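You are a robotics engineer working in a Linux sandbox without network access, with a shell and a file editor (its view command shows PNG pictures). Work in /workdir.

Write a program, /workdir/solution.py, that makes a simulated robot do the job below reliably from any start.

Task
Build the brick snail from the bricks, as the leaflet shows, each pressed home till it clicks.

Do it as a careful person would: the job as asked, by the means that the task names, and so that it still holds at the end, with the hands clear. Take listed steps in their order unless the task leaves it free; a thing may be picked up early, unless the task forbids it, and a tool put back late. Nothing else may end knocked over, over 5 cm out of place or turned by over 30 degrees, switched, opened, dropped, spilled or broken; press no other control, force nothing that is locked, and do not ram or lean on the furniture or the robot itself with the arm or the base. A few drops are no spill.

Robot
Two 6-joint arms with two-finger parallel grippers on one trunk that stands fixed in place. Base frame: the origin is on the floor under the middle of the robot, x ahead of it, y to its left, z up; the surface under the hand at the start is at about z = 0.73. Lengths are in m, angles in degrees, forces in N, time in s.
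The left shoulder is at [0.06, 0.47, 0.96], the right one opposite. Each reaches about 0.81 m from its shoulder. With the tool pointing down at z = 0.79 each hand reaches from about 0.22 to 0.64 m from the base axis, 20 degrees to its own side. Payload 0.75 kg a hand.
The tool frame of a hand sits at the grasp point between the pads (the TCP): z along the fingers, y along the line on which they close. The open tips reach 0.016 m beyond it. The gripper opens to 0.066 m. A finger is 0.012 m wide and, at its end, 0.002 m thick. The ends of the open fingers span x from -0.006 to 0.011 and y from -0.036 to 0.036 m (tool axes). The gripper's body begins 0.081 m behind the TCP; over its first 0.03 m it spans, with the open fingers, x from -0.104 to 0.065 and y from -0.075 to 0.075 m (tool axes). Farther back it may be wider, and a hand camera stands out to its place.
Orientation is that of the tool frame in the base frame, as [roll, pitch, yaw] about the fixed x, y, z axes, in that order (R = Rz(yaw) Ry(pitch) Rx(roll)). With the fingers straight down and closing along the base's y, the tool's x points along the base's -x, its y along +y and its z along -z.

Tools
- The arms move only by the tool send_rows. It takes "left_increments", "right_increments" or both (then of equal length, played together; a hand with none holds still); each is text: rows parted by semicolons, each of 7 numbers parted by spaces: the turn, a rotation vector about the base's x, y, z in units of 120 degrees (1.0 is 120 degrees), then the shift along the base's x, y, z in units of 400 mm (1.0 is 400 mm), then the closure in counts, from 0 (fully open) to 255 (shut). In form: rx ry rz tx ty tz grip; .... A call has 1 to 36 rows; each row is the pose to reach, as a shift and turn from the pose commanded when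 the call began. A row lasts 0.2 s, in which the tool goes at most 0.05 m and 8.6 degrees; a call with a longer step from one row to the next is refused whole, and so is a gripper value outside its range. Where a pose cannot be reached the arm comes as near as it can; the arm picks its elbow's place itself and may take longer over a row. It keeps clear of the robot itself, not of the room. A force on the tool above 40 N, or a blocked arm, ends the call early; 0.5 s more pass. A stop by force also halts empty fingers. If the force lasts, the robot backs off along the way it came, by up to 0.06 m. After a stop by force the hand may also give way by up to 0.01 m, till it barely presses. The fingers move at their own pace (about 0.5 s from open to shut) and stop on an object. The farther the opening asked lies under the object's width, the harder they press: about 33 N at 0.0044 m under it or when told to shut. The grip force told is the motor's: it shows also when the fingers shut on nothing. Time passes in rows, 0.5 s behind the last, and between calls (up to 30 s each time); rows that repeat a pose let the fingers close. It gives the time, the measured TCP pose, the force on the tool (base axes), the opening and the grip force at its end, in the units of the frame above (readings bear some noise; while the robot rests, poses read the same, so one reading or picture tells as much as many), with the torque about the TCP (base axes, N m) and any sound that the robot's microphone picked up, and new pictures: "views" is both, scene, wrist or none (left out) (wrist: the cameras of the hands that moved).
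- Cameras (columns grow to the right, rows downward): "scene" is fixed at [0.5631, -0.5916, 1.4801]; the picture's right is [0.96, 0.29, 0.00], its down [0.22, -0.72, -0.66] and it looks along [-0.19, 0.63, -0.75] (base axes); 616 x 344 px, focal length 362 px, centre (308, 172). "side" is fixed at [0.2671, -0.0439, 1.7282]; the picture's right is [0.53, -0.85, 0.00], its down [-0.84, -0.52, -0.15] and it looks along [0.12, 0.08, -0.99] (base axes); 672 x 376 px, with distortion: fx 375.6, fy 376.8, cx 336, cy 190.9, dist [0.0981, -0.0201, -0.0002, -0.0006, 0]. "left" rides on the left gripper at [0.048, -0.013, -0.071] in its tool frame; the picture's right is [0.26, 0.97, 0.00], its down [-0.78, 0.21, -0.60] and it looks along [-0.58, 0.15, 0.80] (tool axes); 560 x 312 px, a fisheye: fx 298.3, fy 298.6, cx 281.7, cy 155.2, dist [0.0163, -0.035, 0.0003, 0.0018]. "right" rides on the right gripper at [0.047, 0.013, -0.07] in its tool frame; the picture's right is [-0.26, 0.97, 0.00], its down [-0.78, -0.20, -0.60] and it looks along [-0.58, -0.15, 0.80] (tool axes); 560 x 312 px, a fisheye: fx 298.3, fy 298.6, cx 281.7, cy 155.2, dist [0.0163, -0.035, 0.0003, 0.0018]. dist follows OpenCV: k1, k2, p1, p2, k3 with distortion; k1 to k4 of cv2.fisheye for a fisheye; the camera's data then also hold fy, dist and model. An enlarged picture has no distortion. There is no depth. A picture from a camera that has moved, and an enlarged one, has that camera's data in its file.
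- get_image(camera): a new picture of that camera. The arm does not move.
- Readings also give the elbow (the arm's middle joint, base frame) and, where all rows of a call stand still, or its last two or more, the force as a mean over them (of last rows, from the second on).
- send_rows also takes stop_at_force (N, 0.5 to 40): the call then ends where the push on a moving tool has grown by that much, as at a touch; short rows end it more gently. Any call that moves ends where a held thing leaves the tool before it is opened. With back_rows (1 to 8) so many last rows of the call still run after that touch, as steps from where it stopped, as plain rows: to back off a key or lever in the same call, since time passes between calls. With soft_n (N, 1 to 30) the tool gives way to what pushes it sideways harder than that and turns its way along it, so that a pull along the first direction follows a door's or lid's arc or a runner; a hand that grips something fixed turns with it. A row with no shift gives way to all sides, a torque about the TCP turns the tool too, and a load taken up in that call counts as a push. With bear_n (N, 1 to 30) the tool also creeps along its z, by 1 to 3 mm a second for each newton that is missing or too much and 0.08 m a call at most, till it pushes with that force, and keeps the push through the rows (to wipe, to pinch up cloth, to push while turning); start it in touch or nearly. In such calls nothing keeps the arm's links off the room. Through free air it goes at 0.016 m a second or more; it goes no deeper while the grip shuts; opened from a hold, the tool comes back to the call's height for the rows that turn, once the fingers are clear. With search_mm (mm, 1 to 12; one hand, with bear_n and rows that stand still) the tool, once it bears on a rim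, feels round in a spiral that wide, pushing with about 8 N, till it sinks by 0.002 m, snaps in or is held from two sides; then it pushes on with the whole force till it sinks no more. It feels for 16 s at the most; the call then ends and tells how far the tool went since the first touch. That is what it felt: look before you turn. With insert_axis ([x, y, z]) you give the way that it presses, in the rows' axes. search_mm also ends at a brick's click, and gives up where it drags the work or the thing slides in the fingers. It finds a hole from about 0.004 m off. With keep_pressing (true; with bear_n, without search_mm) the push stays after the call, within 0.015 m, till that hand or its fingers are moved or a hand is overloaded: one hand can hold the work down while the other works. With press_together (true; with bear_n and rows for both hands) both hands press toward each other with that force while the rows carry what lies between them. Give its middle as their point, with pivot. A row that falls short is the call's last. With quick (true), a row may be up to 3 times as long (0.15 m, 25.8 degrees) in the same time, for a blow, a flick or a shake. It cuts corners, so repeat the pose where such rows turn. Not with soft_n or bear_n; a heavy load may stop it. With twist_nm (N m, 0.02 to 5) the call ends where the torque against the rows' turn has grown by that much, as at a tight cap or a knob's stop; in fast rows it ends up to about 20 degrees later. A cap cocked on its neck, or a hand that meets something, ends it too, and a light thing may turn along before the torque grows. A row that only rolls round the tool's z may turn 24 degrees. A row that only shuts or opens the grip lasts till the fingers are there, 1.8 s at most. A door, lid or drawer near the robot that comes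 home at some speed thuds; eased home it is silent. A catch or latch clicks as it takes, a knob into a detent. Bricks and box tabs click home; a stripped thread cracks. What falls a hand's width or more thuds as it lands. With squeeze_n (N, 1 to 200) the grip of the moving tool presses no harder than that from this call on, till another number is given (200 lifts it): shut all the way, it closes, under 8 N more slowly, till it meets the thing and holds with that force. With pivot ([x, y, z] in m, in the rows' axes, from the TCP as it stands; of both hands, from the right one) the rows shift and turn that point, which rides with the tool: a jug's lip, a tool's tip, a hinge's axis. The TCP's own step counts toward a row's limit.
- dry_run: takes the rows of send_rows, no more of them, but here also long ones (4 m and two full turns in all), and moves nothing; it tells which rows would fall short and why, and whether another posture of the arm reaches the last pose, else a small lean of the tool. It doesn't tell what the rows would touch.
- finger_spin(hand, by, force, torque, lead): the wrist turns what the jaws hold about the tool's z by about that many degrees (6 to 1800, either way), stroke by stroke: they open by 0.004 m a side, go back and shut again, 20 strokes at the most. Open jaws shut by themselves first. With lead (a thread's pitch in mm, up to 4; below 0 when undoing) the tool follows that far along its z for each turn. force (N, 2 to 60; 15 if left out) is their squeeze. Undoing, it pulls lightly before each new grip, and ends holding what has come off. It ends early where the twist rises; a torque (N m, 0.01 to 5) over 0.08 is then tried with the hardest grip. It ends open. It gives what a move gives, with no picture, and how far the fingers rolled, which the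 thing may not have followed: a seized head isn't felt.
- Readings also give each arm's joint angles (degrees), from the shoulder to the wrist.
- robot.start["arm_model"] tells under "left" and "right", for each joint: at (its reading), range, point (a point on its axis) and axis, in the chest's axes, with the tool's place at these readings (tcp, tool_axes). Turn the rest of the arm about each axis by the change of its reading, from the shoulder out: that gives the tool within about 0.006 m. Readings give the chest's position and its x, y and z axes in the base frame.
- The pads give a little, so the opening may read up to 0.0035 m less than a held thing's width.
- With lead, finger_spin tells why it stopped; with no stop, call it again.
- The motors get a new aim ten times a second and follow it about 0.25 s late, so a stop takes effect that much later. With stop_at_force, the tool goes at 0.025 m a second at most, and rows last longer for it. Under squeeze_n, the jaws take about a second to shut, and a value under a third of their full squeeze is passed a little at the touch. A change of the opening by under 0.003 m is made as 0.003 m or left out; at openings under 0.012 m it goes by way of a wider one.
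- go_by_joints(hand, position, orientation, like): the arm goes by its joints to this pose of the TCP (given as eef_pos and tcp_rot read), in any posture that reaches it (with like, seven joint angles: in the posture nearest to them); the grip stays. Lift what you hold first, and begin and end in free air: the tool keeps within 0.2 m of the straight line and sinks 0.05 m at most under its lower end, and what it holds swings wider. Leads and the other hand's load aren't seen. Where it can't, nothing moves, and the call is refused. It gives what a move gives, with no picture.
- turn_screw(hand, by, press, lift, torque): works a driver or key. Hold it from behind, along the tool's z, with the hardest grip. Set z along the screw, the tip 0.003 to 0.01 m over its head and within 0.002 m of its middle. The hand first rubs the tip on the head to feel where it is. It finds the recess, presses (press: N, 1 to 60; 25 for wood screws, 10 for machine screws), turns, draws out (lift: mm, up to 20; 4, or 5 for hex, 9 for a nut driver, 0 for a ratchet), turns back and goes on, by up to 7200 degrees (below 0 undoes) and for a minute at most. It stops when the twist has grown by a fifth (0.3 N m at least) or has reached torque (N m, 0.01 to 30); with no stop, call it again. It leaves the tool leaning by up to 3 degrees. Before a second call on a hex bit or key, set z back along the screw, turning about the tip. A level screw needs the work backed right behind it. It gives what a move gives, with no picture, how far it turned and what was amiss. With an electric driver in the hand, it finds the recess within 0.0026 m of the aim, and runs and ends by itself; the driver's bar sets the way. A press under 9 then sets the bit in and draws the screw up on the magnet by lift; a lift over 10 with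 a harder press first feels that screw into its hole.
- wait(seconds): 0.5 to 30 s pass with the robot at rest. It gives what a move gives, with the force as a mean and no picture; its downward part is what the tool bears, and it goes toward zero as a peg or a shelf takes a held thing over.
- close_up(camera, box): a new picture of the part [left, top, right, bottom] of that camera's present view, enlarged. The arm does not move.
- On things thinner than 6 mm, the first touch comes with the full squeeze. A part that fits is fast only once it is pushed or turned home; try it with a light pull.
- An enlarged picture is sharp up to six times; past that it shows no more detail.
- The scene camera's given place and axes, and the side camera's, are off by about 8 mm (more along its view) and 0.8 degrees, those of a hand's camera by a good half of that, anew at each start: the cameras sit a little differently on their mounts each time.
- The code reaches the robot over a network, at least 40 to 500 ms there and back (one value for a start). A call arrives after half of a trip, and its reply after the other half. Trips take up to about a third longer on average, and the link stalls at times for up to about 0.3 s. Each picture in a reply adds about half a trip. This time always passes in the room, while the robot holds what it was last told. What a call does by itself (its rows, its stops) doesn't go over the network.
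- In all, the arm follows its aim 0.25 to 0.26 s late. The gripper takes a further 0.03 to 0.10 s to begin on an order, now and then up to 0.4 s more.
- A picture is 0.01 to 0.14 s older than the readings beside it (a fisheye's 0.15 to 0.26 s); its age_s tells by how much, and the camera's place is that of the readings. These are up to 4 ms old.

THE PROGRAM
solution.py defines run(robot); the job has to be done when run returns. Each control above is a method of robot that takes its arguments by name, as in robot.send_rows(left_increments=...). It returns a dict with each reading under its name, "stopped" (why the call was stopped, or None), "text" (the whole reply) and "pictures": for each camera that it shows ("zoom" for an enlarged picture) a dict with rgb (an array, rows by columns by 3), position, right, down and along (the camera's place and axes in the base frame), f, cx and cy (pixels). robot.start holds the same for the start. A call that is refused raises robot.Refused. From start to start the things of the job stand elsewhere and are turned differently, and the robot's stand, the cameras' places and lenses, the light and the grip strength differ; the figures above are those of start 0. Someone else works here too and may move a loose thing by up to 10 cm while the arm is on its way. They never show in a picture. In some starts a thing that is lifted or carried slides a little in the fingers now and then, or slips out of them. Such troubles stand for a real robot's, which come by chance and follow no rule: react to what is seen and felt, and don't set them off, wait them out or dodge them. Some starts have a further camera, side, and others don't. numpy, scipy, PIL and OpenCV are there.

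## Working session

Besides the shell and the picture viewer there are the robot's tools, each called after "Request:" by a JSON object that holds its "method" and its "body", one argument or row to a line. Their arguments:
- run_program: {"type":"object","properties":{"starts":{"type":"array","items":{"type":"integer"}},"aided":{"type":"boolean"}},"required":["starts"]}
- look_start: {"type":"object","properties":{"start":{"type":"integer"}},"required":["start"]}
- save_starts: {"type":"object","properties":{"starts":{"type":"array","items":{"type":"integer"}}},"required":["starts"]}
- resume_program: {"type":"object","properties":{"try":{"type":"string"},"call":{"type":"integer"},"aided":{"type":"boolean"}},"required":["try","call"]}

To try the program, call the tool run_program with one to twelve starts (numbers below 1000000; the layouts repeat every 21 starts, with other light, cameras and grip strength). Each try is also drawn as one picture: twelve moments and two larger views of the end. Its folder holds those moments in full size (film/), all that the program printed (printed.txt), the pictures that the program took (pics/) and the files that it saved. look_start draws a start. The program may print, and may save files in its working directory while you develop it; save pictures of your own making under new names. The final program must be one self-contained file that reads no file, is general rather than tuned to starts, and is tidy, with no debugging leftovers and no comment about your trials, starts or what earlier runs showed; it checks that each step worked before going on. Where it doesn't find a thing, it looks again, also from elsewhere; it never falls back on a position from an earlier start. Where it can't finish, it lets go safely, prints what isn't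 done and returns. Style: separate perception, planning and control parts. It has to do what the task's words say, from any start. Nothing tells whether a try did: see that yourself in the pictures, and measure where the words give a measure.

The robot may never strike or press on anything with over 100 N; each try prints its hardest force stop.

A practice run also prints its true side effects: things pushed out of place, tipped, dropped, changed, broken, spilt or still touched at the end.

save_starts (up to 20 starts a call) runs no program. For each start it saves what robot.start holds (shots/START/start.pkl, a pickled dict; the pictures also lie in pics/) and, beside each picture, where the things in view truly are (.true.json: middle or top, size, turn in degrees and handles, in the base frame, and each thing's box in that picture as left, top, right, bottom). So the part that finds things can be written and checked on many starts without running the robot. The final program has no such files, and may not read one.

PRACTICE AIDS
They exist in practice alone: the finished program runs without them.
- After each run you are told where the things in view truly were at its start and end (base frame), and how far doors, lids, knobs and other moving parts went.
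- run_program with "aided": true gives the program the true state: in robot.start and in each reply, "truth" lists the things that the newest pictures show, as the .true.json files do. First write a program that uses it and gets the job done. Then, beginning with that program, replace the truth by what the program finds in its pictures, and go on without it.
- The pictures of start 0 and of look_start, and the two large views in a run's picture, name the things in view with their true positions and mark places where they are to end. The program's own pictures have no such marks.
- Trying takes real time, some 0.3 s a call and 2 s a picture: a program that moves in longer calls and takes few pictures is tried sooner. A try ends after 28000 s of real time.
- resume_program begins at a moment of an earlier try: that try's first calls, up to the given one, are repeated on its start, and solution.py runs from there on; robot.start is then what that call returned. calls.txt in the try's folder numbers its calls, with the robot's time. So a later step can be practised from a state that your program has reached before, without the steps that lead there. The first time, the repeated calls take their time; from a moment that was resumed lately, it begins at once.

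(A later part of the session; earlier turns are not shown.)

```bash
cd /workdir; sed -n 260,500p src/g_plans.py; cat src/h_arm.py
```

```text
        if effort < np.inf:
            found.append((effort + 100 * apart(target @ hold, shift(*footing(place))), target))
    return sorted(found, key=lambda option: option[0])


def building_grasp(chain, layout, piece, place):
    """The best grasp with which the piece can go straight to its place, if there is a good one."""
    if toppled(piece.pose) or not piece.matches(place):
        return None
    options = [grasp._replace(cost=grasp.cost + cost) for grasp in grasps(chain, layout, piece, for_building=True)
               for cost, _ in seatings(chain, layout, place, grasp.tool)]
    return min(options, key=lambda grasp: grasp.cost, default=None)


def next_holds(builder, layout, piece, rest):
    """The holds with which the building arm could go on with a brick that rests so."""
    if toppled(rest):
        return sorted(righting_holds(piece.kind, rest), key=lambda hold: hold.cost)[:8]
    place, options = next(filter(piece.matches, layout.missing())), list(holds(piece.kind, for_building=True))
    return [hold for hold in options if seatings(builder, layout, place, hold.tool)] or options


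def free_spots(chain, builder, layout, piece, keep_off=()):
    """Spots where the building arm can take a brick up again, the best first, with their costs.

    The building arm itself keeps the patch that both arms reach free, as far as it can.
    """
    spots = layout.ground.spots(18 * MM + norm(piece.kind.half))
    span = np.linalg.norm(spots[:, :2] - builder.shoulder[:2], axis=1)
    room = np.min([level_gaps(spots, column) for column in layout.columns([piece]) + list(keep_off)], axis=0)
    room -= norm(piece.kind.half)
    costs = (np.maximum(30 * MM - room, 0) / (10 * MM)) ** 2 + (np.maximum(span - 0.53, 0) / 0.03) ** 2
    costs += 4 * np.linalg.norm(spots[:, :2] - piece.pose[:2, 3], axis=1)
    if chain is builder:
        costs += 0.7 * (np.linalg.norm(spots[:, :2] - builder.shoulder[:2] * (1, -1), axis=1) < PICK_REACH + 0.04)
    good = np.flatnonzero((room > 8 * MM) & (span < PICK_REACH - 0.02) & (span > 0.25) & (layout.ground.gap(spots) > 75 * MM))
    return [(costs[k], spots[k]) for k in good[np.argsort(costs[good])]]


def best_put_down(chain, builder, layout, piece, grasp, keep_off=()):
    """Where this arm best sets down a brick that it holds so: (cost, the brick's pose or None).

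    A brick is handed on to the building arm only once it is upright.
    """
    best, builder = (np.inf, None), chain if toppled(piece.pose) else builder
    lean, again = norm((grasp.rest @ grasp.tool)[:2, 2]), next_holds(builder, layout, piece, grasp.rest)
    for cost, spot in free_spots(chain, builder, layout, piece, keep_off):
        if cost > best[0]:
            break
        if norm((spot - chain.shoulder)[:2]) > PICK_REACH + chain.tool * lean + 0.02:
            continue
        columns = layout.columns([piece], shift(*spot))
        for yaw in range(0, 360, 20):
            target = flat_pose(*spot, yaw * DEG) @ grasp.rest
            extra, _ = rate_hold(chain, layout, target @ grasp.tool, grasp.opening - 10 * MM, columns, (5 * MM,))
            if cost + extra < best[0]:
                extra += min(hold.cost + rate_hold(builder, layout, target @ hold.tool, hold.width, columns)[0] for hold in again)
                best = min(best, (cost + extra, target), key=lambda option: option[0])
    return best


def plan_relay(chains, builder, layout, piece, keep_off=()):
    """How a brick is best carried to a free spot, or None."""
    best = np.inf, None
    for chain in chains:
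        tried = set()
        for grasp in grasps(chain, layout, piece):
            lean = round(norm((grasp.rest @ grasp.tool)[:2, 2]), 1)
            if grasp.cost < min(best[0], RISKY) and lean not in tried:
                tried.add(lean)
                cost, target = best_put_down(chain, builder, layout, piece, grasp, keep_off)
                best = min(best, (grasp.cost + cost, Relay(chain, grasp, target)), key=lambda option: option[0])
    return best[1]


def plan_making_way(chains, builder, layout, piece, keep_off=()):
    """Another brick that keeps this one from being relayed and can be moved, and where that one must not go."""
    for other in sorted(layout.without(piece).loose, key=lambda other: apart(other.pose, piece.pose)):
        relay = plan_relay(chains, builder, layout.without(other), piece, keep_off)
        if relay:
            needed = [Column(at, piece.kind.half + 15 * MM, TABLE) for at in (piece.pose, relay.target)] + list(keep_off)
            if plan_relay(chains, builder, layout, other, needed):
                return other, needed
    return None


def touches(chain, layout, piece):
    """Poses, in a brick's frame, in which the shut fingers rest between its studs, with costs, the best first."""
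    studs, found = piece.kind.studs, []
    columns = layout.columns([piece], piece.pose)
    gaps = [studs.mean(0)] if len(studs) <= 4 else [studs[k:k + 4].mean(0) for k in range(0, len(studs) - 2, 2)]
    outward = np.arctan2(*(piece.pose[:3, 3] - chain.shoulder)[1::-1])
    ways = [np.pi, *(outward + np.arange(-40, 41, 10) * DEG)]
    for gap, way, lean in itertools.product(gaps, ways, np.arange(0, 41, 5) * DEG):
        tips = flat_pose(*gap[:2], piece.kind.height, way - yaw_of(piece.pose)) @ pose(turn((0, -lean, 0)))
        tips = tips @ shift(5 * MM * np.sin(lean))
        tool = raised(tips, 3 * MM * np.sin(lean)) @ shift(z=FINGER_TIP) @ DOWN
        for hold in (tool @ flat_pose(0, 0, 0, roll) for roll in np.arange(4) * np.pi / 2):
            at = piece.pose @ hold
            cost = (lean / (25 * DEG)) ** 2 + abs(at[2, 1]) + strain(chain, at) + 3 * layout.failures(at)
            if cost < np.inf:
                found.append((cost + cramp(hand_room(at, 0, columns)), hold))
    return sorted((option for option in found if option[0] < np.inf), key=lambda option: option[0])


def plan_drag(chains, layout, piece):
    """How a brick that cannot be gripped where it lies is best drawn over the table by the finger ends, or None."""
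    columns, others = layout.columns([piece], piece.pose), layout.without(piece)
    outline = apply(piece.pose, piece.kind.point[~piece.kind.on_rim][::4]) * (1, 1, 0)
    cramped = min(clearance(outline, columns), 12 * MM) - 0.1 * MM
    options = {chain: touches(chain, layout, piece)[:6] for chain in chains}
    best = np.inf, None
    for length, angle in itertools.product(np.arange(30, 120, 20) * MM, np.arange(0, 360, 20) * DEG):
        move = length * np.array([np.cos(angle), np.sin(angle), 0])
        steps = np.linspace(0, move, 8)[:, None]
        if min(clearance(outline + steps, columns), layout.ground.room(outline + move).min()) < cramped:
            continue
        moved = Piece(piece.colour, piece.kind, shift(*move) @ piece.pose)
        drags = [(cost + 10 * length + cramp(hand_room(piece.pose @ tool, 0, columns, steps[1:])), Drag(chain, tool, move))
                 for chain in chains for cost, tool in options[chain] if within_reach(chain, moved.pose @ tool)]
        cost, drag = min(drags, key=lambda option: option[0], default=(np.inf, None))
        if cost < best[0]:
            then = min((grasp.cost for chain in chains for grasp in grasps(chain, others, moved)[:1]), default=np.inf)
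            best = min(best, (cost + then if then < RISKY else np.inf, drag), key=lambda option: option[0])
    return best[1]


def seat_margins(chain, plate, places, moves=np.zeros((1, 3))):
    """For each move of the plate from this pose: by how much all these places are then well within reach."""
    seats = np.array([(plate @ place.pose)[:3, 3] for place in places]) + moves[:, None]
    wrists = seats + UP * (GRIP_DEPTH + FINGER_TIP + 10 * MM + chain.tool)
    return np.minimum(SEAT_REACH - np.linalg.norm(wrists - chain.shoulder, axis=2), seats[..., 0] - BODY_FRONT - 30 * MM).min(1)


def sweep(start, goal):
    """Columns over the ground that the plate covers on its way."""
    step = difference(goal, start)
    return [Column(nudged(start, share * step), PLATE.half, TABLE + PLATE_HEIGHT) for share in np.linspace(0, 1, 6)]


def in_the_way(layout, goal):
    path = sweep(layout.plate.pose, goal)
    outlines = [apply(piece.pose, piece.kind.corners) for piece in layout.loose]
    return [piece for piece, corners in zip(layout.loose, outlines)
            if min(level_gaps(corners, column).min() for column in path) < 12 * MM]


def plan_site(chains, layout):
    """The arm that builds, and the plate's pose now and for building; a bare plate has no front or back."""
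    options = []
    ticks = np.arange(-14, 15) * 15 * MM
    moves = np.array(list(itertools.product(ticks, ticks, [0])))
    outline = PLATE.point[~PLATE.on_rim][::8]
    for chain, twin in itertools.product(chains, [np.eye(4)] if layout.built else PLATE.twins()):
        start = layout.plate.pose @ twin
        out_of_reach = sum(apart(piece.pose, shift(*chain.shoulder)) > PICK_REACH - 0.02 for piece in layout.loose)
        if seat_margins(chain, start, layout.missing()) > 0:
            options.append((0.3 * out_of_reach, chain, start, start))
        for yaw in np.arange(-60, 61, 15) * DEG:
            turned = nudged(start, np.r_[0, 0, 0, UP * yaw])
            margins = seat_margins(chain, turned, layout.missing(), moves)
            on_table = layout.ground.room(apply(turned, outline) + moves[:, None]).min(1) > 12 * MM
            for move in moves[on_table & (margins > 12 * MM) & (margins < 60 * MM)]:
                options.append((0.3 * out_of_reach + 1 + 12 * norm(move) + abs(yaw), chain, start, shift(*move) @ turned))
    best = np.inf, None
    for cost, chain, start, goal in sorted(options, key=lambda option: option[0]):
        if cost > best[0]:
            break
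        if goal is not start:
            cost += len(in_the_way(layout, goal @ inverse(start) @ layout.plate.pose))
            if layout.ground.gap(apply(goal, outline)).min() < 45 * MM:
                continue
        best = min(best, (cost, (chain, start, goal)), key=lambda option: option[0])
    return best[1]


def passing_height(chain, layout, start, goal, points):
    """The height at which the TCP takes these points of the hand and its load clear over all on the way."""
    postures = np.linspace(chain.solve(start), chain.solve(goal), 13)
    relative = np.concatenate([points @ chain.forward(q)[:3, :3].T for q in postures])
    radius = np.linalg.norm(relative[:, :2], axis=1)
    path = np.linspace(start[:3, 3], goal[:3, 3], 40)
    height = TABLE + BRICK_HEIGHT + STUD_HEIGHT - relative[:, 2].min()
    for column in layout.columns():
        near = radius > level_gaps(path, column).min() - 20 * MM
        if near.any():
            height = max(height, column.top - relative[near, 2].min())
    return height + 14 * MM


def viewpoints(chains, layout, spot):
    """Two ways, as (chain, tool pose), to look at a spot on the table from near by and from opposite sides."""
    tops = [column.top for column in layout.columns() if level_gaps(spot, column) < 0.11]
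    height = max(tops + [STUD_LEVEL]) + 65 * MM
    options = []
    for chain, yaw in itertools.product(chains, np.arange(12) * 30 * DEG):
        tool = flat_pose(*spot[:2], height, yaw) @ shift(-0.2 * (height - TABLE)) @ DOWN
        if within_reach(chain, tool):
            options.append((strain(chain, tool), chain, tool))
    found = []
    for _ in range(min(len(options), 2)):
        found.append(min(options, key=lambda option: option[0] + sum(
            2 * tool[:3, 0] @ option[2][:3, 0] + (chain is not option[1]) for chain, tool in found))[1:])
    return found


def hiding_places(layout, piece):
    """Spots where a brick like this may lie that was not made out from afar, the likeliest first."""
    litter = [item.spot for item in layout.ground.litter if norm(item.tint - TINTS[piece.colour]) < 0.7]
    on_the_plate = apply(layout.plate.pose, [(x, 0, 0) for x in (-55 * MM, 55 * MM)])
    return litter[:6] + list(on_the_plate) + [frame[:3, 3] for frame in layout.doubted[-1:]]


def open_side(layout, place):
    """The direction, in the plate's frame, that leads away from a place's neighbours in its layer."""
    offsets = [place.pose[:3, 3] - brick.pose[:3, 3] for brick in layout.built]
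    beside = [offset for offset in offsets if abs(offset[2]) < 1 * MM]
    return unit(min(beside, key=norm)) if beside else np.array([1.0, 0, 0])


def pressing_spot(place):
    """Where the finger ends best press on a brick's studs, in the plate's frame."""
    studs = apply(place.pose, place.kind.studs.mean(0))
    return studs if place.kind is SLOPE else np.r_[footing(place)[:2], studs[2]]


def topmost(layout):
    """The built bricks that can be pressed from above, the latest first, but those on the overhang last."""
    def covers(upper, lower):
        return (upper.pose[2, 3] > lower.pose[2, 3]
                and level_gaps(pressing_spot(lower), column_of(upper.kind, upper.pose)) < PITCH - 1 * MM)

    bare = [brick for brick in reversed(layout.built) if not any(covers(other, brick) for other in layout.built)]
    return sorted(bare, key=lambda brick: brick.kind is ROUND)


# ======================================================================================
# Control: one arm, its gripper and its camera.
# ======================================================================================

STIFFNESS = np.array([43.0, 265.0, 190.0, 10.0, 37.0, 10.4])
BIAS_SPREAD = np.array([1.5, 1.5, 1.5, 2.5, 2.5, 2.5]) * DEG
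HAND_VIEW = [80, 0, 480, 222]


class Setback(Exception):
    """A step did not work out, and the table has to be looked over again."""


class Give:
    """How far soft joints trail their aims: by their sag, by the play that friction leaves, and by a local trim."""

    def __init__(self, chain):
        self.chain, self.trim = chain, np.zeros(6)
        self.terms = np.tile([0.0, 1.0], (6, 1))
        self.doubt = np.tile(np.diag([0.25 * DEG, 0.5]) ** 2, (6, 1, 1))

    def _usual(self, q):
        reach = norm((self.chain.links(q)[1] - self.chain.shoulder)[:2])
        return DEG * np.array([[0, -0.05 - 2.75 * reach, -0.31, 0, 0, 0],
                               [0.12, 0.15 + 1.4 * reach, 0.12 + 0.7 * reach, 0.1, 0.16, 0.1]])

    def sag(self, q):
        return self._usual(q)[0] + self.terms[:, 0] + self.trim

    def play(self, q):
        return self._usual(q)[1] * np.clip(self.terms[:, 1], 0.4, 2.2)

    def learn(self, aim, q, travel):
        """Takes in where the joints came to rest after they have moved by `travel` through free air."""
        if self.chain.stretch(self.chain.forward(q)) > SEAT_REACH:
            return
        sag, play = self._usual(q)
        for k in np.flatnonzero((np.abs(travel) > 0.5 * DEG) & (np.abs(travel) < 15 * DEG)):
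            row, doubt = np.array([1, np.sign(travel[k]) * play[k]]), self.doubt[k]
            gain = doubt @ row / (row @ doubt @ row + (0.25 * DEG) ** 2)
            self.terms[k] += gain * np.clip(aim[k] - q[k] - sag[k] - row @ self.terms[k], -0.8 * DEG, 0.8 * DEG)
            self.doubt[k] = doubt - np.outer(gain, row @ doubt) + np.diag([0.02 * DEG, 0.02]) ** 2

    def correct(self, shortfall, gain):
        trim = self.trim + gain * shortfall
        self.trim = trim * min(1, 0.7 * DEG / (np.abs(trim).max() + 1e-9))


class Arm:
    """`tool` is where the hand truly is, as far as known: the reading, corrected by the chain's bias.

    `aim` is what the soft joints were last told. Rows only add to it, so after a stop it is merely a guess.
    """

    def __init__(self, robot, side):
        self.robot, self.side = robot, side
        start = robot.start
        chest = pose(np.array(start["chest axes"]).T, start["chest position"])
        self.chain = Chain(start["arm_model"][side], chest)
        self.doubt = np.diag(BIAS_SPREAD ** 2)
        self.give = Give(self.chain)
        self.closure, self.sounds, self.popped = 0, "", False
        self._note(start)
        self.aim, self.aim_is_guess = self.joints + self.give.sag(self.joints), True
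        self.looked_from, self.came_from = self.joints, self.chain.forward(self.joints)
        self.mount = inverse(self.chain.forward(self.joints)) @ View(start["pictures"][side]).frame

    def _note(self, reply):
        self.reply = reply #D
        axes = Rotation.from_euler("xyz", reply[self.side + "_tcp_rot"], degrees=True).as_matrix()
        self.joints = self.chain.solve(pose(axes, reply[self.side + "_eef_pos"]))
        self.opening = reply[self.side + "_gripper_width"]
        self.squeeze = reply[self.side + "_grip_force"]
        self.force = reply.get(self.side + "_mean force", reply[self.side + "_ft_force"])
        self.moment = reply[self.side + "_moment"]

    def _call(self, control, **arguments):
        """Uses one of the robot's controls and notes what was heard meanwhile."""
        try:
            reply = control(**arguments)
        except self.robot.Refused as refusal:
            raise Setback(f"a call was refused: {refusal}") from None
        lines = reply.get("text", "").splitlines()
        heard = "".join(line for line in lines if line.startswith("heard"))
        self.sounds, self.popped = self.sounds + heard, self.popped or "pop" in heard
        [log('      SOUND', line) for line in lines if line.startswith("heard")] #D
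        return reply

    @property
    def tool(self):
        return self.chain.forward(self.joints + self.chain.bias)

    def _joints_for(self, frame):
        return self.chain.solve(frame, self.joints + self.chain.bias) - self.chain.bias

    def _send(self, aims):
        """Plays joint aims as rows and rests on the last. Returns why the call was stopped, if it was."""
        rows = []
        for aim in aims:
            rows += self.chain.steps(rows[-1] if rows else self.aim, aim)
        rows += rows[-1:] * 2
        while rows:
            part, rows = rows[:36], rows[36:]
            steps = [difference(self.chain.forward(q), self.chain.forward(self.aim)) for q in part]
            numbers = [" ".join(f"{v:.6f}" for v in np.r_[s[3:] / (120 * DEG), s[:3] / 0.4]) for s in steps]
            text = ";".join(f"{row} {self.closure}" for row in numbers)
            reply = self._call(self.robot.send_rows, **{self.side + "_increments": text}, views="none")
            self._note(reply)
            self.aim = part[-1]
            [log('      TEXT', line) for line in reply['text'].splitlines() if ':' not in line[:24] and not line.startswith('heard') and 'joints allow' not in line] #D
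            if reply["stopped"] or "out of reach" in reply["text"]:
                log('      STOPPED', reply["stopped"], self.force, (self.aim - self.joints) / DEG, (self._felt_aim() - self.joints) / DEG) #D
                self.aim, self.aim_is_guess = self._felt_aim(), True
                return reply["stopped"] or "it cannot reach that far"
        return None

    def _felt_aim(self):
        """The aim that the joints are pulled toward, reckoned from the force that the stiff ones read."""
        stretch = -np.r_[self.force, self.moment] @ self.chain.jacobian(self.joints) / STIFFNESS
        return self.joints + self.give.sag(self.joints) + stretch * (0, 1, 1, 0, 1, 0)

    def _confirm_aim(self):
        """Tells the robot the aim outright. The tool has to be in free air."""
        frame, like = self.chain.forward(self.aim), np.zeros(7)
        like[self.chain.used] = self.aim / DEG
        angles = Rotation.from_matrix(frame[:3, :3]).as_euler("xyz", degrees=True)
        with suppress(Setback):
            self._note(self._call(self.robot.go_by_joints, hand=self.side, position=frame[:3, 3].tolist(),
                                  orientation=angles.tolist(), like=like.tolist()))
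            self.aim_is_guess = False
        log('      confirm', self.aim_is_guess, (self.aim - self.joints) / DEG) #D

    def _line(self, start, end, pace):
        """Joint aims that take the TCP along a straight line, easing in and out."""
        a, b = self.chain.forward(start), self.chain.forward(end)
        effort = max(norm(b[:3, 3] - a[:3, 3]) / 0.045, np.abs(end - start).max() / (12 * DEG),
                     norm(difference(b, a)[3:]) / (8 * DEG), 1e-6)
        count = int(np.ceil(1.3 * effort / pace))
        shares = np.arange(1, count + 1) / count
        aims = []
        for share in 0.5 * (shares + 0.5 - 0.5 * np.cos(np.pi * shares)):
            q = start + share * (end - start)
            aims.append(self.chain.solve(pose(self.chain.forward(q)[:3, :3], (a + share * (b - a))[:3, 3]), q))
        return aims

    def go(self, *goals, pace=1.0, into_touch=False):
        """Moves the tool through these poses, leading each joint by its sag and its play."""
        if apart(goals[-1], self.tool) > 0.05:
            self.give.trim = np.zeros(6)
        self.came_from = self.tool
        aims, last, at = [], self.aim, self.joints
        for goal in goals:
            q = self._joints_for(goal)
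            lead = np.where(np.abs(q - at) > 0.3 * self.give.play(q), np.sign(q - at), 0)
            taut = at + self.give.sag(at) + lead * self.give.play(at)
            aims += self._line(last, taut, 1.0) + self._line(taut, q + self.give.sag(q) + lead * self.give.play(q), pace)
            last, at, travel = aims[-1], q, q - at
        stopped = self._send(aims)
        if stopped:
            raise Setback(f"the {self.side} arm was stopped: {stopped}")
        if self.aim_is_guess:
            if not into_touch and norm(self.chain.jacobian(at)[:3] @ travel) > 20 * MM:
                self._confirm_aim()
        elif not into_touch and norm(self.chain.jacobian(at)[:3] @ travel) < 45 * MM:
            self.give.learn(self.aim, self.joints, travel)
        log('      go', fmt(difference(self.tool, goals[-1])), 't %.0f' % self.reply['time'], 'w', self.opening, self.force, 'sync', (self._felt_aim() - self.aim)[[1, 2, 4]] / DEG) #D

    def settle(self, goal, tolerance):
        """Brings the tool to a pose in free air. If the joints fall short, it comes again from a run-up."""
        self.go(goal, pace=0.6)
        for tries in range(4):
            if self.miss(goal) < tolerance:
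                return
            if tries:
                self.give.correct(self._joints_for(goal) - self.joints, 0.6)
            self.go(self.run_up(goal, unit(self.chain.shoulder - goal[:3, 3])), pace=0.6)
            self.go(goal, pace=0.4)

    def dip(self, goal, height):
        """Comes straight down to a pose from this height above it. Returns whether it got there."""
        for _ in range(4):
            self.settle(raised(goal, height), 1.8 * MM)
            self.go(goal, pace=0.4, into_touch=True)
            miss = difference(goal, self.tool)
            if abs(miss[2]) < 2.2 * MM and norm(miss[:2]) < 3.5 * MM:
                return True
            if abs(miss[2]) < 5 * MM:
                self.give.correct(self._joints_for(raised(self.tool, miss[2])) - self.joints, 0.6)
        return False

    def miss(self, goal):
        return norm(difference(goal, self.tool)[:3])

    def run_up(self, frame, away):
        """A pose a little above `frame` and toward `away`, from which every joint has to move to reach it."""
        q = self.chain.solve(frame)
        outward = unit((frame[:3, 3] - self.chain.shoulder) * (1, 1, 0))
        back = self.chain.solve(shift(*np.copysign(5 * MM, outward @ away) * outward + 7 * MM * UP) @ frame)
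        sides = np.where(away @ self.chain.jacobian(q)[:3] < 0, -1, 1)
        return self.chain.forward(back + np.array([0.3 * sides[0], 0, 0, 0.45 * sides[3], 0, 0.5]) * DEG)

    def swoop(self, over, goal, touch, gain):
        """Goes from a run-up to `over` and straight down toward `goal`; learns from where it lands.

        The tool is expected to be held up at the pose `touch` or under it.
        """
        middle, end = self._joints_for(over), self._joints_for(goal)
        lead = np.sign(middle - self.joints)
        lead[[1, 4]] = np.sign(end - middle)[[1, 4]]
        path = np.r_[np.linspace(self.joints, middle, 4), np.linspace(middle, end, 4)[1:]]
        if self._send(path + self.give.sag(end) + lead * self.give.play(end)):
            raise Setback("the arm was stopped on its way down")
        wanted = raised(touch, min(self.tool[2, 3] - touch[2, 3], 0))
        self.give.correct(self._joints_for(wanted) - self.joints, gain)

    def push(self, force, way=-UP):
        """Leans on what the tool touches, by loading each joint's spring in proportion."""
        torque = force * way @ self.chain.jacobian(self.joints + self.chain.bias)[:3]
        lead = self.give.play(self.joints) * np.clip(torque / 0.3, -1, 1)
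        goal = self.joints + self.give.sag(self.joints) + torque / STIFFNESS + lead
        count = 2 + int(np.abs(goal - self.aim).max() / (0.6 * DEG))
        self._send(np.linspace(self.aim, goal, count)[1:])
        log('      push', force, self.force, 'sync', (self._felt_aim() - self.aim)[[1, 2, 4]] / DEG, 'xyz', self.tool[:3, 3] / MM, 'w', self.opening) #D

    def grip(self, opening):
        self.closure = int(np.clip(round(255 * (1 - opening / FULL_OPENING)), 0, 255))
        self._send([self.aim])

    def look(self):
        view = View(self._call(self.robot.close_up, camera=self.side, box=HAND_VIEW)["pictures"]["zoom"])
        view.frame = self.tool @ self.mount
        block_fingers(view, self.mount, self.opening)
        moved = min(norm(self.joints - self.looked_from), 1)
        self.doubt = self.doubt + np.eye(6) * ((0.03 * DEG) ** 2 + (0.6 * DEG) ** 2 * moved)
        self.looked_from = self.joints
        return view

    def _sensitivity(self, place):
        """How a thing that is seen at this place moves with the bias of each joint."""
        jacobian = self.chain.jacobian(self.joints + self.chain.bias)
        jacobian[:3] += np.cross(jacobian[3:].T, place - self.tool[:3, 3]).T
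        return jacobian

    def measure(self, view, bodies, guess, unsure, slack, screens=()):
        """Fits a group that is near `guess`, with the covariance `unsure`, both in the base frame."""
        jacobian = self._sensitivity(guess[:3, 3])
        axes = np.kron(np.eye(2), view.frame[:3, :3])
        stiffness = axes.T @ np.linalg.inv(jacobian @ self.doubt @ jacobian.T + unsure) @ axes
        seen = inverse(view.frame) @ guess
        return refine(view, bodies, seen, slack, (seen, stiffness), screens)

    def learn(self, view, fit, known, unsure):
        """Corrects the bias by a fit of something whose pose is `known` with the covariance `unsure`."""
        seen = view.frame @ fit.pose
        jacobian = self._sensitivity(seen[:3, 3])
        axes = np.kron(np.eye(2), view.frame[:3, :3])
        blur = axes @ np.linalg.inv(fit.information + np.eye(6)) @ axes.T
        blur += covariance(0.2 * MM, 0.2 * MM, 0.1 * DEG, 0.1 * DEG)
        gain = self.doubt @ jacobian.T @ np.linalg.inv(jacobian @ self.doubt @ jacobian.T + unsure + blur)
        self.chain.bias = self.chain.bias + gain @ difference(known, seen)
        self.doubt = self.doubt - gain @ jacobian @ self.doubt
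        view.frame = self.tool @ self.mount
```

```bash
cd /workdir; cat src/i_hand.py
```

```text
# ======================================================================================
# Control: taking, carrying and setting bricks.
# ======================================================================================

HOVER, RESTING, HOME = 6.5 * MM, 4.2 * MM, 2.2 * MM
HARDEST_PUSH = 32
UNMOVED = covariance(8 * MM, 0.3 * MM, 0.05 * DEG, 1.5 * DEG)
LEVEL = covariance(10 * MM, 0.5 * MM, 0.1 * DEG, 5 * DEG)
ANYHOW = covariance(10 * MM, 5 * MM, 6 * DEG, 8 * DEG)


class Hand(Arm):
    """An arm at work on the layout.

    `load` is the piece in its fingers, `held` that piece's pose in the tool, `rest` the way it is to be set down.
    """

    def __init__(self, robot, side, layout):
        super().__init__(robot, side)
        self.layout = layout
        self.load = self.held = self.held_score = self.rest = None
        self.has_bearings = self.tried_put_down = False
        outward = np.sign(self.chain.shoulder[1])
        self.ready = flat_pose(0.3, 0.42 * outward, 0.98, 0) @ DOWN
        self.parked = self._post(70 * DEG * outward, 0.22, 0.98)
        bearings = np.array([10, -15, -40, -62]) * DEG * outward
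        self.lookouts = [self._post(bearing, span, 1.0)
                         for span, fan in ((0.25, bearings), (0.52, bearings[::-1])) for bearing in fan]

    def _post(self, bearing, span, height):
        return flat_pose(*self.chain.shoulder[:2], height, bearing) @ shift(span) @ DOWN

    def travel(self, goal, pace=1.0):
        """Goes up, across and down to the goal, no higher than the things on the way call for."""
        points = hand_points(self.opening)
        if self.load:
            points = np.r_[points, apply(self.held, self.load.kind.corners)]
        start = self.tool
        height = passing_height(self.chain, self.layout, start, goal, points)
        way = [raised(frame, height - frame[2, 3]) for frame in (start, goal) if height > frame[2, 3]]
        self.go(*way, goal, pace=pace)
        self.check_load()

    @property
    def empty(self):
        return self.opening < 8 * MM

    def check_load(self):
        if self.load and self.empty:
            raise Setback(f"the {self.load} is not in the hand")

    def slip_pose(self):
        """Where the load was if it has just slipped out: the arm runs on for a moment after that."""
        back = (self.came_from - self.tool)[:3, 3]
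        return shift(*unit(back) * min(norm(back) / 2, 60 * MM)) @ self.tool @ self.held

    def stand_by(self):
        if self.miss(self.ready) > 0.03:
            self.go(raised(self.tool, max(0.87 - self.tool[2, 3], 0)), self.ready)

    def park(self):
        if self.miss(self.parked) > 0.03:
            self.stand_by()
            self.go(self.parked)

    def sight(self, view, bodies, guess, radius, screens=(), unsure=LEVEL):
        """Fits a group within `radius` of the guess. Returns the fit if it is good enough."""
        kind, fits = bodies[0][0], []
        turnable = radius > 10 * MM and (kind.symmetry or toppled(guess))
        yaws = np.arange(-2, 3) * min(5 * DEG, 2 * MM / kind.half[0]) if turnable else [0]
        for rise, view.glare in ((0, 0), (0, GLARE), (6 * MM, GLARE), (-6 * MM, GLARE)):
            middle = raised(guess, rise)
            search = Search(view, apply(middle, UP * (kind.height + 2 * MM)), radius, norm(kind.half) + 25 * MM, GRAIN)
            tries = [search.best(bodies, nudged(middle, np.r_[0, 0, 0, UP * yaw]), screens) for yaw in yaws]
            fit = self.measure(view, bodies, max(tries, key=lambda found: found[0])[1], unsure, 3 * MM, screens)
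            fit = self.measure(view, bodies, view.frame @ fit.pose, unsure, 1 * MM, screens)
            if kind is PLATE and radius > PITCH / 2:
                counted = count_studs(view, bodies, fit.pose, guess, screens)
                fit = self.measure(view, bodies, view.frame @ counted, unsure, 1 * MM, screens)
            log('    sight', kind.form, kind.columns, 'rise', rise, '%.2f %.2f n%d' % (fit.score, fit.stud_score, fit.count), fmt(difference(view.frame @ fit.pose, guess))) #D
            if fit.count > 30 and fit.score > GOOD_FIT:
                return fit
            if fit.count > 30 and fit.score > FAIR_FIT and (fit.stud_score > 0.6 or toppled(guess)):
                fits.append(fit)
        fits or save(draw(view, bodies, fit.pose), 'lost') #D
        return max(fits, key=lambda fit: fit.score, default=None)

    def locate(self, piece, radius):
        """Looks for a piece and notes where it is, with what lies next to it. Returns the view and its pose in that."""
        view = self.look()
        if piece.astray and piece.kind is not PLATE:
            return self.locate_stray(view, piece, radius)
        bodies = self.layout.model() if piece.kind is PLATE else piece.kind.alone
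        fit = self.sight(view, bodies, piece.pose, radius)
        if not fit:
            self.layout.doubted.append(piece.pose)
            raise Setback(f"the {piece} is not where it was seen")
        save(draw(view, bodies, fit.pose), 'locate') #D
        self.learn(view, fit, piece.pose, UNMOVED)
        found = levelled(view.frame @ fit.pose, piece.pose[2, 3])
        moved = found[:3, 3] - piece.pose[:3, 3]
        piece.pose = found
        for other in self.layout.loose:
            if other is not piece and apart(other.pose, found) < norm(other.kind.half) + norm(piece.kind.half) + 30 * MM:
                other.pose = shift(*moved) @ other.pose
        return view, fit.pose

    def locate_stray(self, view, piece, radius):
        kind, flat = piece.kind, piece.on_the_table
        plate = inverse(view.frame) @ self.layout.plate.pose if flat else self.see_model(view)
        screens = [(shape, plate @ at) for shape, at in self.layout.model()]
        fit = self.sight(view, kind.alone, piece.pose, radius, screens, LEVEL if flat else ANYHOW)
        if not fit:
            self.layout.lose(piece, piece.pose)
            raise Setback(f"the {piece} does not lie as it was seen")
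        save(draw(view, kind.alone, fit.pose), 'stray') #D
        if flat:
            self.learn(view, fit, piece.pose, UNMOVED)
        found = view.frame @ fit.pose
        piece.pose = kind.settled(found) if flat else raised(found, max(TABLE - apply(found, kind.outline)[:, 2].min(), 0))
        return view, fit.pose

    def see_model(self, view):
        """The plate's pose in a view, as seen if enough of it shows and else as reckoned."""
        model, plate = self.layout.model(), self.layout.plate
        shows = len(edges_in_sight(view, model, inverse(view.frame) @ plate.pose).point) > 400
        fit = shows and self.sight(view, model, plate.pose, 20 * MM)
        if fit:
            self.learn(view, fit, plate.pose, UNMOVED)
            plate.pose = view.frame @ fit.pose
        return inverse(view.frame) @ plate.pose

    def look_for(self, piece, spot, viewpoint):
        """Looks round a spot for a brick like this one that is not among the known ones; see find_stray."""
        self.grip(FULL_OPENING)
        self.travel(viewpoint)
        view = self.look()
        plate, view.glare = self.see_model(view), 0
        dump_view(self, view, piece, spot, plate) #D
        for other in self.layout.loose:
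            view.block(apply(inverse(view.frame) @ other.pose, other.kind.outline), grow=8)
        found = find_stray(view, piece, spot, self.layout.model(), plate)
        f = found[1]; log('  SEEK', piece, spot, '%.0f' % found[0], None if f is None else (f[:3, 3], f[2, :3])); save(draw(view, piece.kind.alone, np.eye(4) if f is None else inverse(view.frame) @ f), 'seek') #D
        return found

    def take_bearings(self):
        """Finds the camera's place on the hand and a first correction of the joints, over a brick."""
        self.stand_by()
        self.grip(FULL_OPENING)
        views = [self.look()]
        piece = min((piece for piece in self.layout.loose if piece.kind is not ROUND and not piece.astray),
                    default=self.layout.plate, key=lambda piece: abs(apart(piece.pose, shift(*self.chain.shoulder)) - 0.42))
        outward = (piece.pose[:3, 3] - self.chain.shoulder)[:2]
        spot = self.chain.shoulder[:2] + unit(outward) * min(norm(outward), 0.55)
        for yaw in (25, -25, 0):
            self.travel(flat_pose(*spot, TABLE + 0.1, np.arctan2(*outward[::-1]) + yaw * DEG) @ DOWN)
            views.append(self.look())
        self.mount, score = fit_mount(views, self.mount, self.opening)
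        log('  mount', score, self.mount[:3, 3]) #D
        self.locate(piece, 35 * MM)
        self.has_bearings = True

    def take(self, piece, grasp):
        """Brings the open fingers round a piece by sight and shuts them on it.

        Returns False if, seen from near by, the piece is out of reach for this grasp.
        """
        self.grip(grasp.opening)
        self.travel(raised(piece.pose @ grasp.tool, 55 * MM))
        self.layout.foiled.append(piece.pose @ grasp.tool)
        self.locate(piece, 28 * MM)
        if not within_reach(self.chain, piece.pose @ grasp.tool):
            log('  BEYOND', (self.chain.solve(piece.pose @ grasp.tool) - self.chain.bias) / DEG) #D
            return False
        self.go(raised(piece.pose @ grasp.tool, 24 * MM), pace=0.6)
        self.locate(piece, 6 * MM)
        if not self.dip(piece.pose @ grasp.tool, 17 * MM):
            raise Setback(f"the fingers do not get down to the {piece}")
        seen = inverse(self.tool) @ piece.pose
        self.grip(0)
        log('    shut', self.opening, self.squeeze) #D
        self.load, self.held, self.held_score, self.rest = piece, between_the_pads(seen, piece.kind), 0.66, grasp.rest
        self.tried_put_down = False
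        self.check_load()
        return True

    def pick_up(self, piece, grasp):
        if not self.take(piece, grasp):
            return False
        self.layout.loose.remove(piece)
        self.go(raised(self.tool, 28 * MM), pace=0.5)
        self.check_load()
        self.see_load(self.look())
        self.layout.foiled.pop()
        return True

    def see_load(self, view):
        """Finds how the brick lies in the fingers; it may have slid."""
        fit = fit_held(view, self.load.kind, self.mount, self.held, self.held_score - 0.08)
        log('    held %.2f n%d' % (fit.score, fit.count), fmt(difference(self.mount @ fit.pose, self.held))) #D
        if fit.score < (0.36 if norm(difference(self.mount @ fit.pose, self.held)[:3]) < 1.5 * MM else 0.5):
            save(draw(view, self.load.kind.alone, fit.pose), 'badheld') #D
            raise Setback(f"the {self.load} does not lie right in the hand")
        self.held, self.held_score = self.mount @ fit.pose, fit.score

    def let_go(self):
        """Opens a little, so as not to touch anything else, and draws the fingers out upward."""
        margin = 4.5 * MM if self.load.kind is PLATE else 9 * MM
        self.grip(self.opening + margin)
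        self.load = None
        self.go(raised(self.tool, 30 * MM), pace=0.5)

    def put_down(self, target):
        """Sets the brick on the table and lets go once the table carries it."""
        piece, self.tried_put_down = self.load, True
        self.layout.foiled.append(target @ inverse(self.held))
        self.travel(raised(target, 30 * MM) @ inverse(self.held))
        with suppress(Setback):
            self.see_load(self.look())
        for depth in (3 * MM, 6 * MM, 10 * MM):
            goal = raised(target, -depth) @ inverse(self.held)
            self.go(goal, pace=0.3, into_touch=True)
            if self.tool[2, 3] > goal[2, 3] + 1.8 * MM:
                break
        self.check_load()
        self.layout.foiled.pop()
        piece.pose = piece.kind.settled(self.tool @ self.held)
        self.layout.loose = self.layout.without(piece).loose + [piece]
        self.let_go()

    def slide_plate(self, goal):
        """Pinches the plate by its studs and slides it over the table."""
        plate = self.layout.plate
        grasp = next((grasp for grasp in grasps(self.chain, self.layout, plate)
                      if within_reach(self.chain, goal @ grasp.tool)
                      and abs(self.chain.solve(goal @ grasp.tool) - self.chain.solve(plate.pose @ grasp.tool))[5] < np.pi), None)
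        if not grasp:
            raise Setback("the plate cannot be taken hold of")
        log('  plate grasp', grasp.cost, fmt(difference(grasp.tool, DOWN))) #D
        if not self.take(plate, grasp):
            return
        self.go(raised(goal, 1 * MM) @ inverse(self.held), pace=0.3, into_touch=True)
        self.go(raised(goal, -1 * MM) @ inverse(self.held), into_touch=True)
        plate.pose = levelled(self.tool @ self.held)
        self.let_go()
        self.locate(plate, 20 * MM)
        self.layout.foiled.pop()

    def drag(self, piece, touch, move):
        """Rests the shut fingers lightly on a brick and draws it over the table."""
        self.grip(40 * MM)
        self.travel(raised(piece.pose @ touch, 45 * MM))
        self.layout.foiled.append(piece.pose @ touch)
        self.locate(piece, 28 * MM)
        self.grip(0)
        self.settle(raised(piece.pose @ touch, 12 * MM), 2 * MM)
        pressed = raised(piece.pose @ touch, -3 * MM)
        self.go(pressed, pace=0.3, into_touch=True)
        self.go(shift(*move) @ pressed, pace=0.2, into_touch=True)
        self.go(raised(self.tool, 30 * MM), pace=0.5)

    def see_site(self, *radii, stuck_at=None):
        """Finds the held brick and the plate in one picture. Returns whether the plate hangs on the brick."""
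        self.check_load()
        view, plate, model = self.look(), self.layout.plate, self.layout.model()
        self.see_load(view)
        brick = inverse(self.mount) @ self.held
        screens = [(self.load.kind, brick)]
        if stuck_at is not None and hangs_on(view, model, brick, stuck_at, screens):
            return True
        fits = (self.sight(view, model, plate.pose, radius, screens) for radius in radii)
        fit = next(filter(None, fits), None)
        if not fit:
            raise Setback("the plate is not where it was seen")
        save(draw(view, self.load.kind.alone, brick, draw(view, model, fit.pose, screens=screens), (255, 0, 255)), 'site') #D
        self.learn(view, fit, plate.pose, UNMOVED)
        plate.pose = view.frame @ fit.pose
        return False

    def offset(self, target):
        log('    REL', fmt(difference(inverse(self.layout.plate.pose) @ self.tool @ self.held, target))) #D
        return offset_from(self.layout.plate.pose @ target, self.tool @ self.held, self.load.kind)

    def find_studs(self, place, target):
        """Sets the held brick down again and again, until it sinks onto its studs."""
        layout = self.layout
        away = layout.plate.pose[:3, :3] @ open_side(layout, place)

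        def tool_at(height):
            return layout.plate.pose @ raised(target, height) @ inverse(self.held)

        self.travel(raised(self.run_up(tool_at(HOVER), away), 27 * MM))
        self.see_site(28 * MM)
        touched = None
        for attempt in range(30):
            if self.popped:
                raise Setback("a brick of the model has come loose")
            self.go(*[] if touched is None else [raised(touched, 7 * MM)], self.run_up(tool_at(HOVER), away), pace=0.4)
            if self.see_site(6 * MM, 28 * MM, stuck_at=None if touched is None else target):
                log('  HANGS') #D
                self.go(touched, pace=0.3, into_touch=True)
                return self.press_held()
            self.swoop(tool_at(HOVER), tool_at(2.2 * MM), tool_at(RESTING), max(0.6 - 0.1 * attempt, 0.35))
            sideways, height = self.offset(target)
            if "click" in self.sounds or ((sideways < 1.3 * MM or height < 3 * MM) and self.sinks(target)):
                log('  SET', place, 'attempts', attempt + 1, self.sounds) #D
                return None
            touched = self.tool
        raise Setback(f"the {self.load} does not find its studs")

    def sinks(self, target):
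        """Leans on the brick where it has landed. Returns whether its studs have taken it in."""
        if self.load.kind is ROUND:
            return self.ease_in()
        self.push(min(1.1 * self.squeeze, 24))
        if "click" not in self.sounds:
            self.see_site(6 * MM, 28 * MM)
        if "click" in self.sounds or sum(self.offset(target)) > 3.5 * MM:
            self.push(0)
            return "click" in self.sounds
        self.press_held()
        if "click" not in self.sounds:
            self.see_site(6 * MM, 28 * MM)
        return "click" in self.sounds or self.offset(target)[1] < HOME

    def press_held(self):
        if self.load.kind is ROUND:
            self.ease_in()
        else:
            self.press(min(1.2 * self.squeeze, HARDEST_PUSH))

    def ease_in(self):
        """Presses a round brick harder step by step, as long as it gives. Returns whether it did.

        It stands on the overhang, which bears little: so the push leans toward the neck.
        """
        heights = []
        for force in np.arange(2, 12, 1.2):
            self.push(force, self.layout.plate.pose[:3, :3] @ (-0.2, 0, -1))
            heights.append(self.tool[2, 3])
            stuck = len(heights) > 3 and heights[-4] - heights[-1] < 0.6 * MM
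            if self.sounds or stuck or heights[0] - heights[-1] > 7 * MM:
                break
        self.push(0)
        return "click" in self.sounds or heights[0] - heights[-1] > 1.2 * MM

    def press(self, most):
        """Presses harder step by step until something is heard."""
        floor = self.tool[2, 3] - 9 * MM
        for force in np.arange(min(most, 20), most + 1, 3):
            if not self.sounds and norm(self.force) < 34 and self.tool[2, 3] > floor:
                self.push(force)
        self.push(0)

    def set_brick(self, place):
        """Sets the held brick on its studs and presses it."""
        targets = seatings(self.chain, self.layout, place, inverse(self.held))
        if not targets:
            raise Setback(f"the {self.load} cannot be set as it is held")
        self.sounds = ""
        self.find_studs(place, targets[0][1])
        self.push(0)

    def go_over(self, place):
        """Goes above a built brick. Returns the tool's pose, in the plate's frame, for pressing on its studs."""
        plate = self.layout.plate
        holds = [shift(*pressing_spot(place)) @ twin @ shift(z=FINGER_TIP) @ DOWN
                 for twin in (ROUND if place.kind is ROUND else FOUR).twins()]
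        hold = min(holds, key=lambda hold: norm(self.chain.solve(plate.pose @ hold) - self.joints))
        self.travel(raised(plate.pose @ hold, 30 * MM))
        return hold

    def press_from_above(self, place):
        """Presses on a brick's studs with the finger ends. Returns whether something clicked."""
        plate = self.layout.plate
        self.grip(0 if place.kind is ROUND else PITCH - 2 * MM)
        hold = self.go_over(place)
        self.locate(plate, 12 * MM)
        self.settle(raised(plate.pose @ hold, 9 * MM), 1.8 * MM)
        self.sounds = ""
        self.go(raised(plate.pose @ hold, -1 * MM), pace=0.2, into_touch=True)
        if place.kind is ROUND:
            self.ease_in()
        else:
            self.press(HARDEST_PUSH)
        self.go(raised(self.tool, 30 * MM), pace=0.5)
        return "click" in self.sounds

    def inspect(self, place):
        """How far a built brick stands above its place; infinitely far if it is not seen there."""
        self.grip(FULL_OPENING)
        if self.miss(raised(self.layout.plate.pose @ place.pose, 60 * MM)) > 20 * MM:
            self.go_over(place)
        view, plate = self.locate(self.layout.plate, 12 * MM)
        return misfit(view, self.layout.model(), plate, place)
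```

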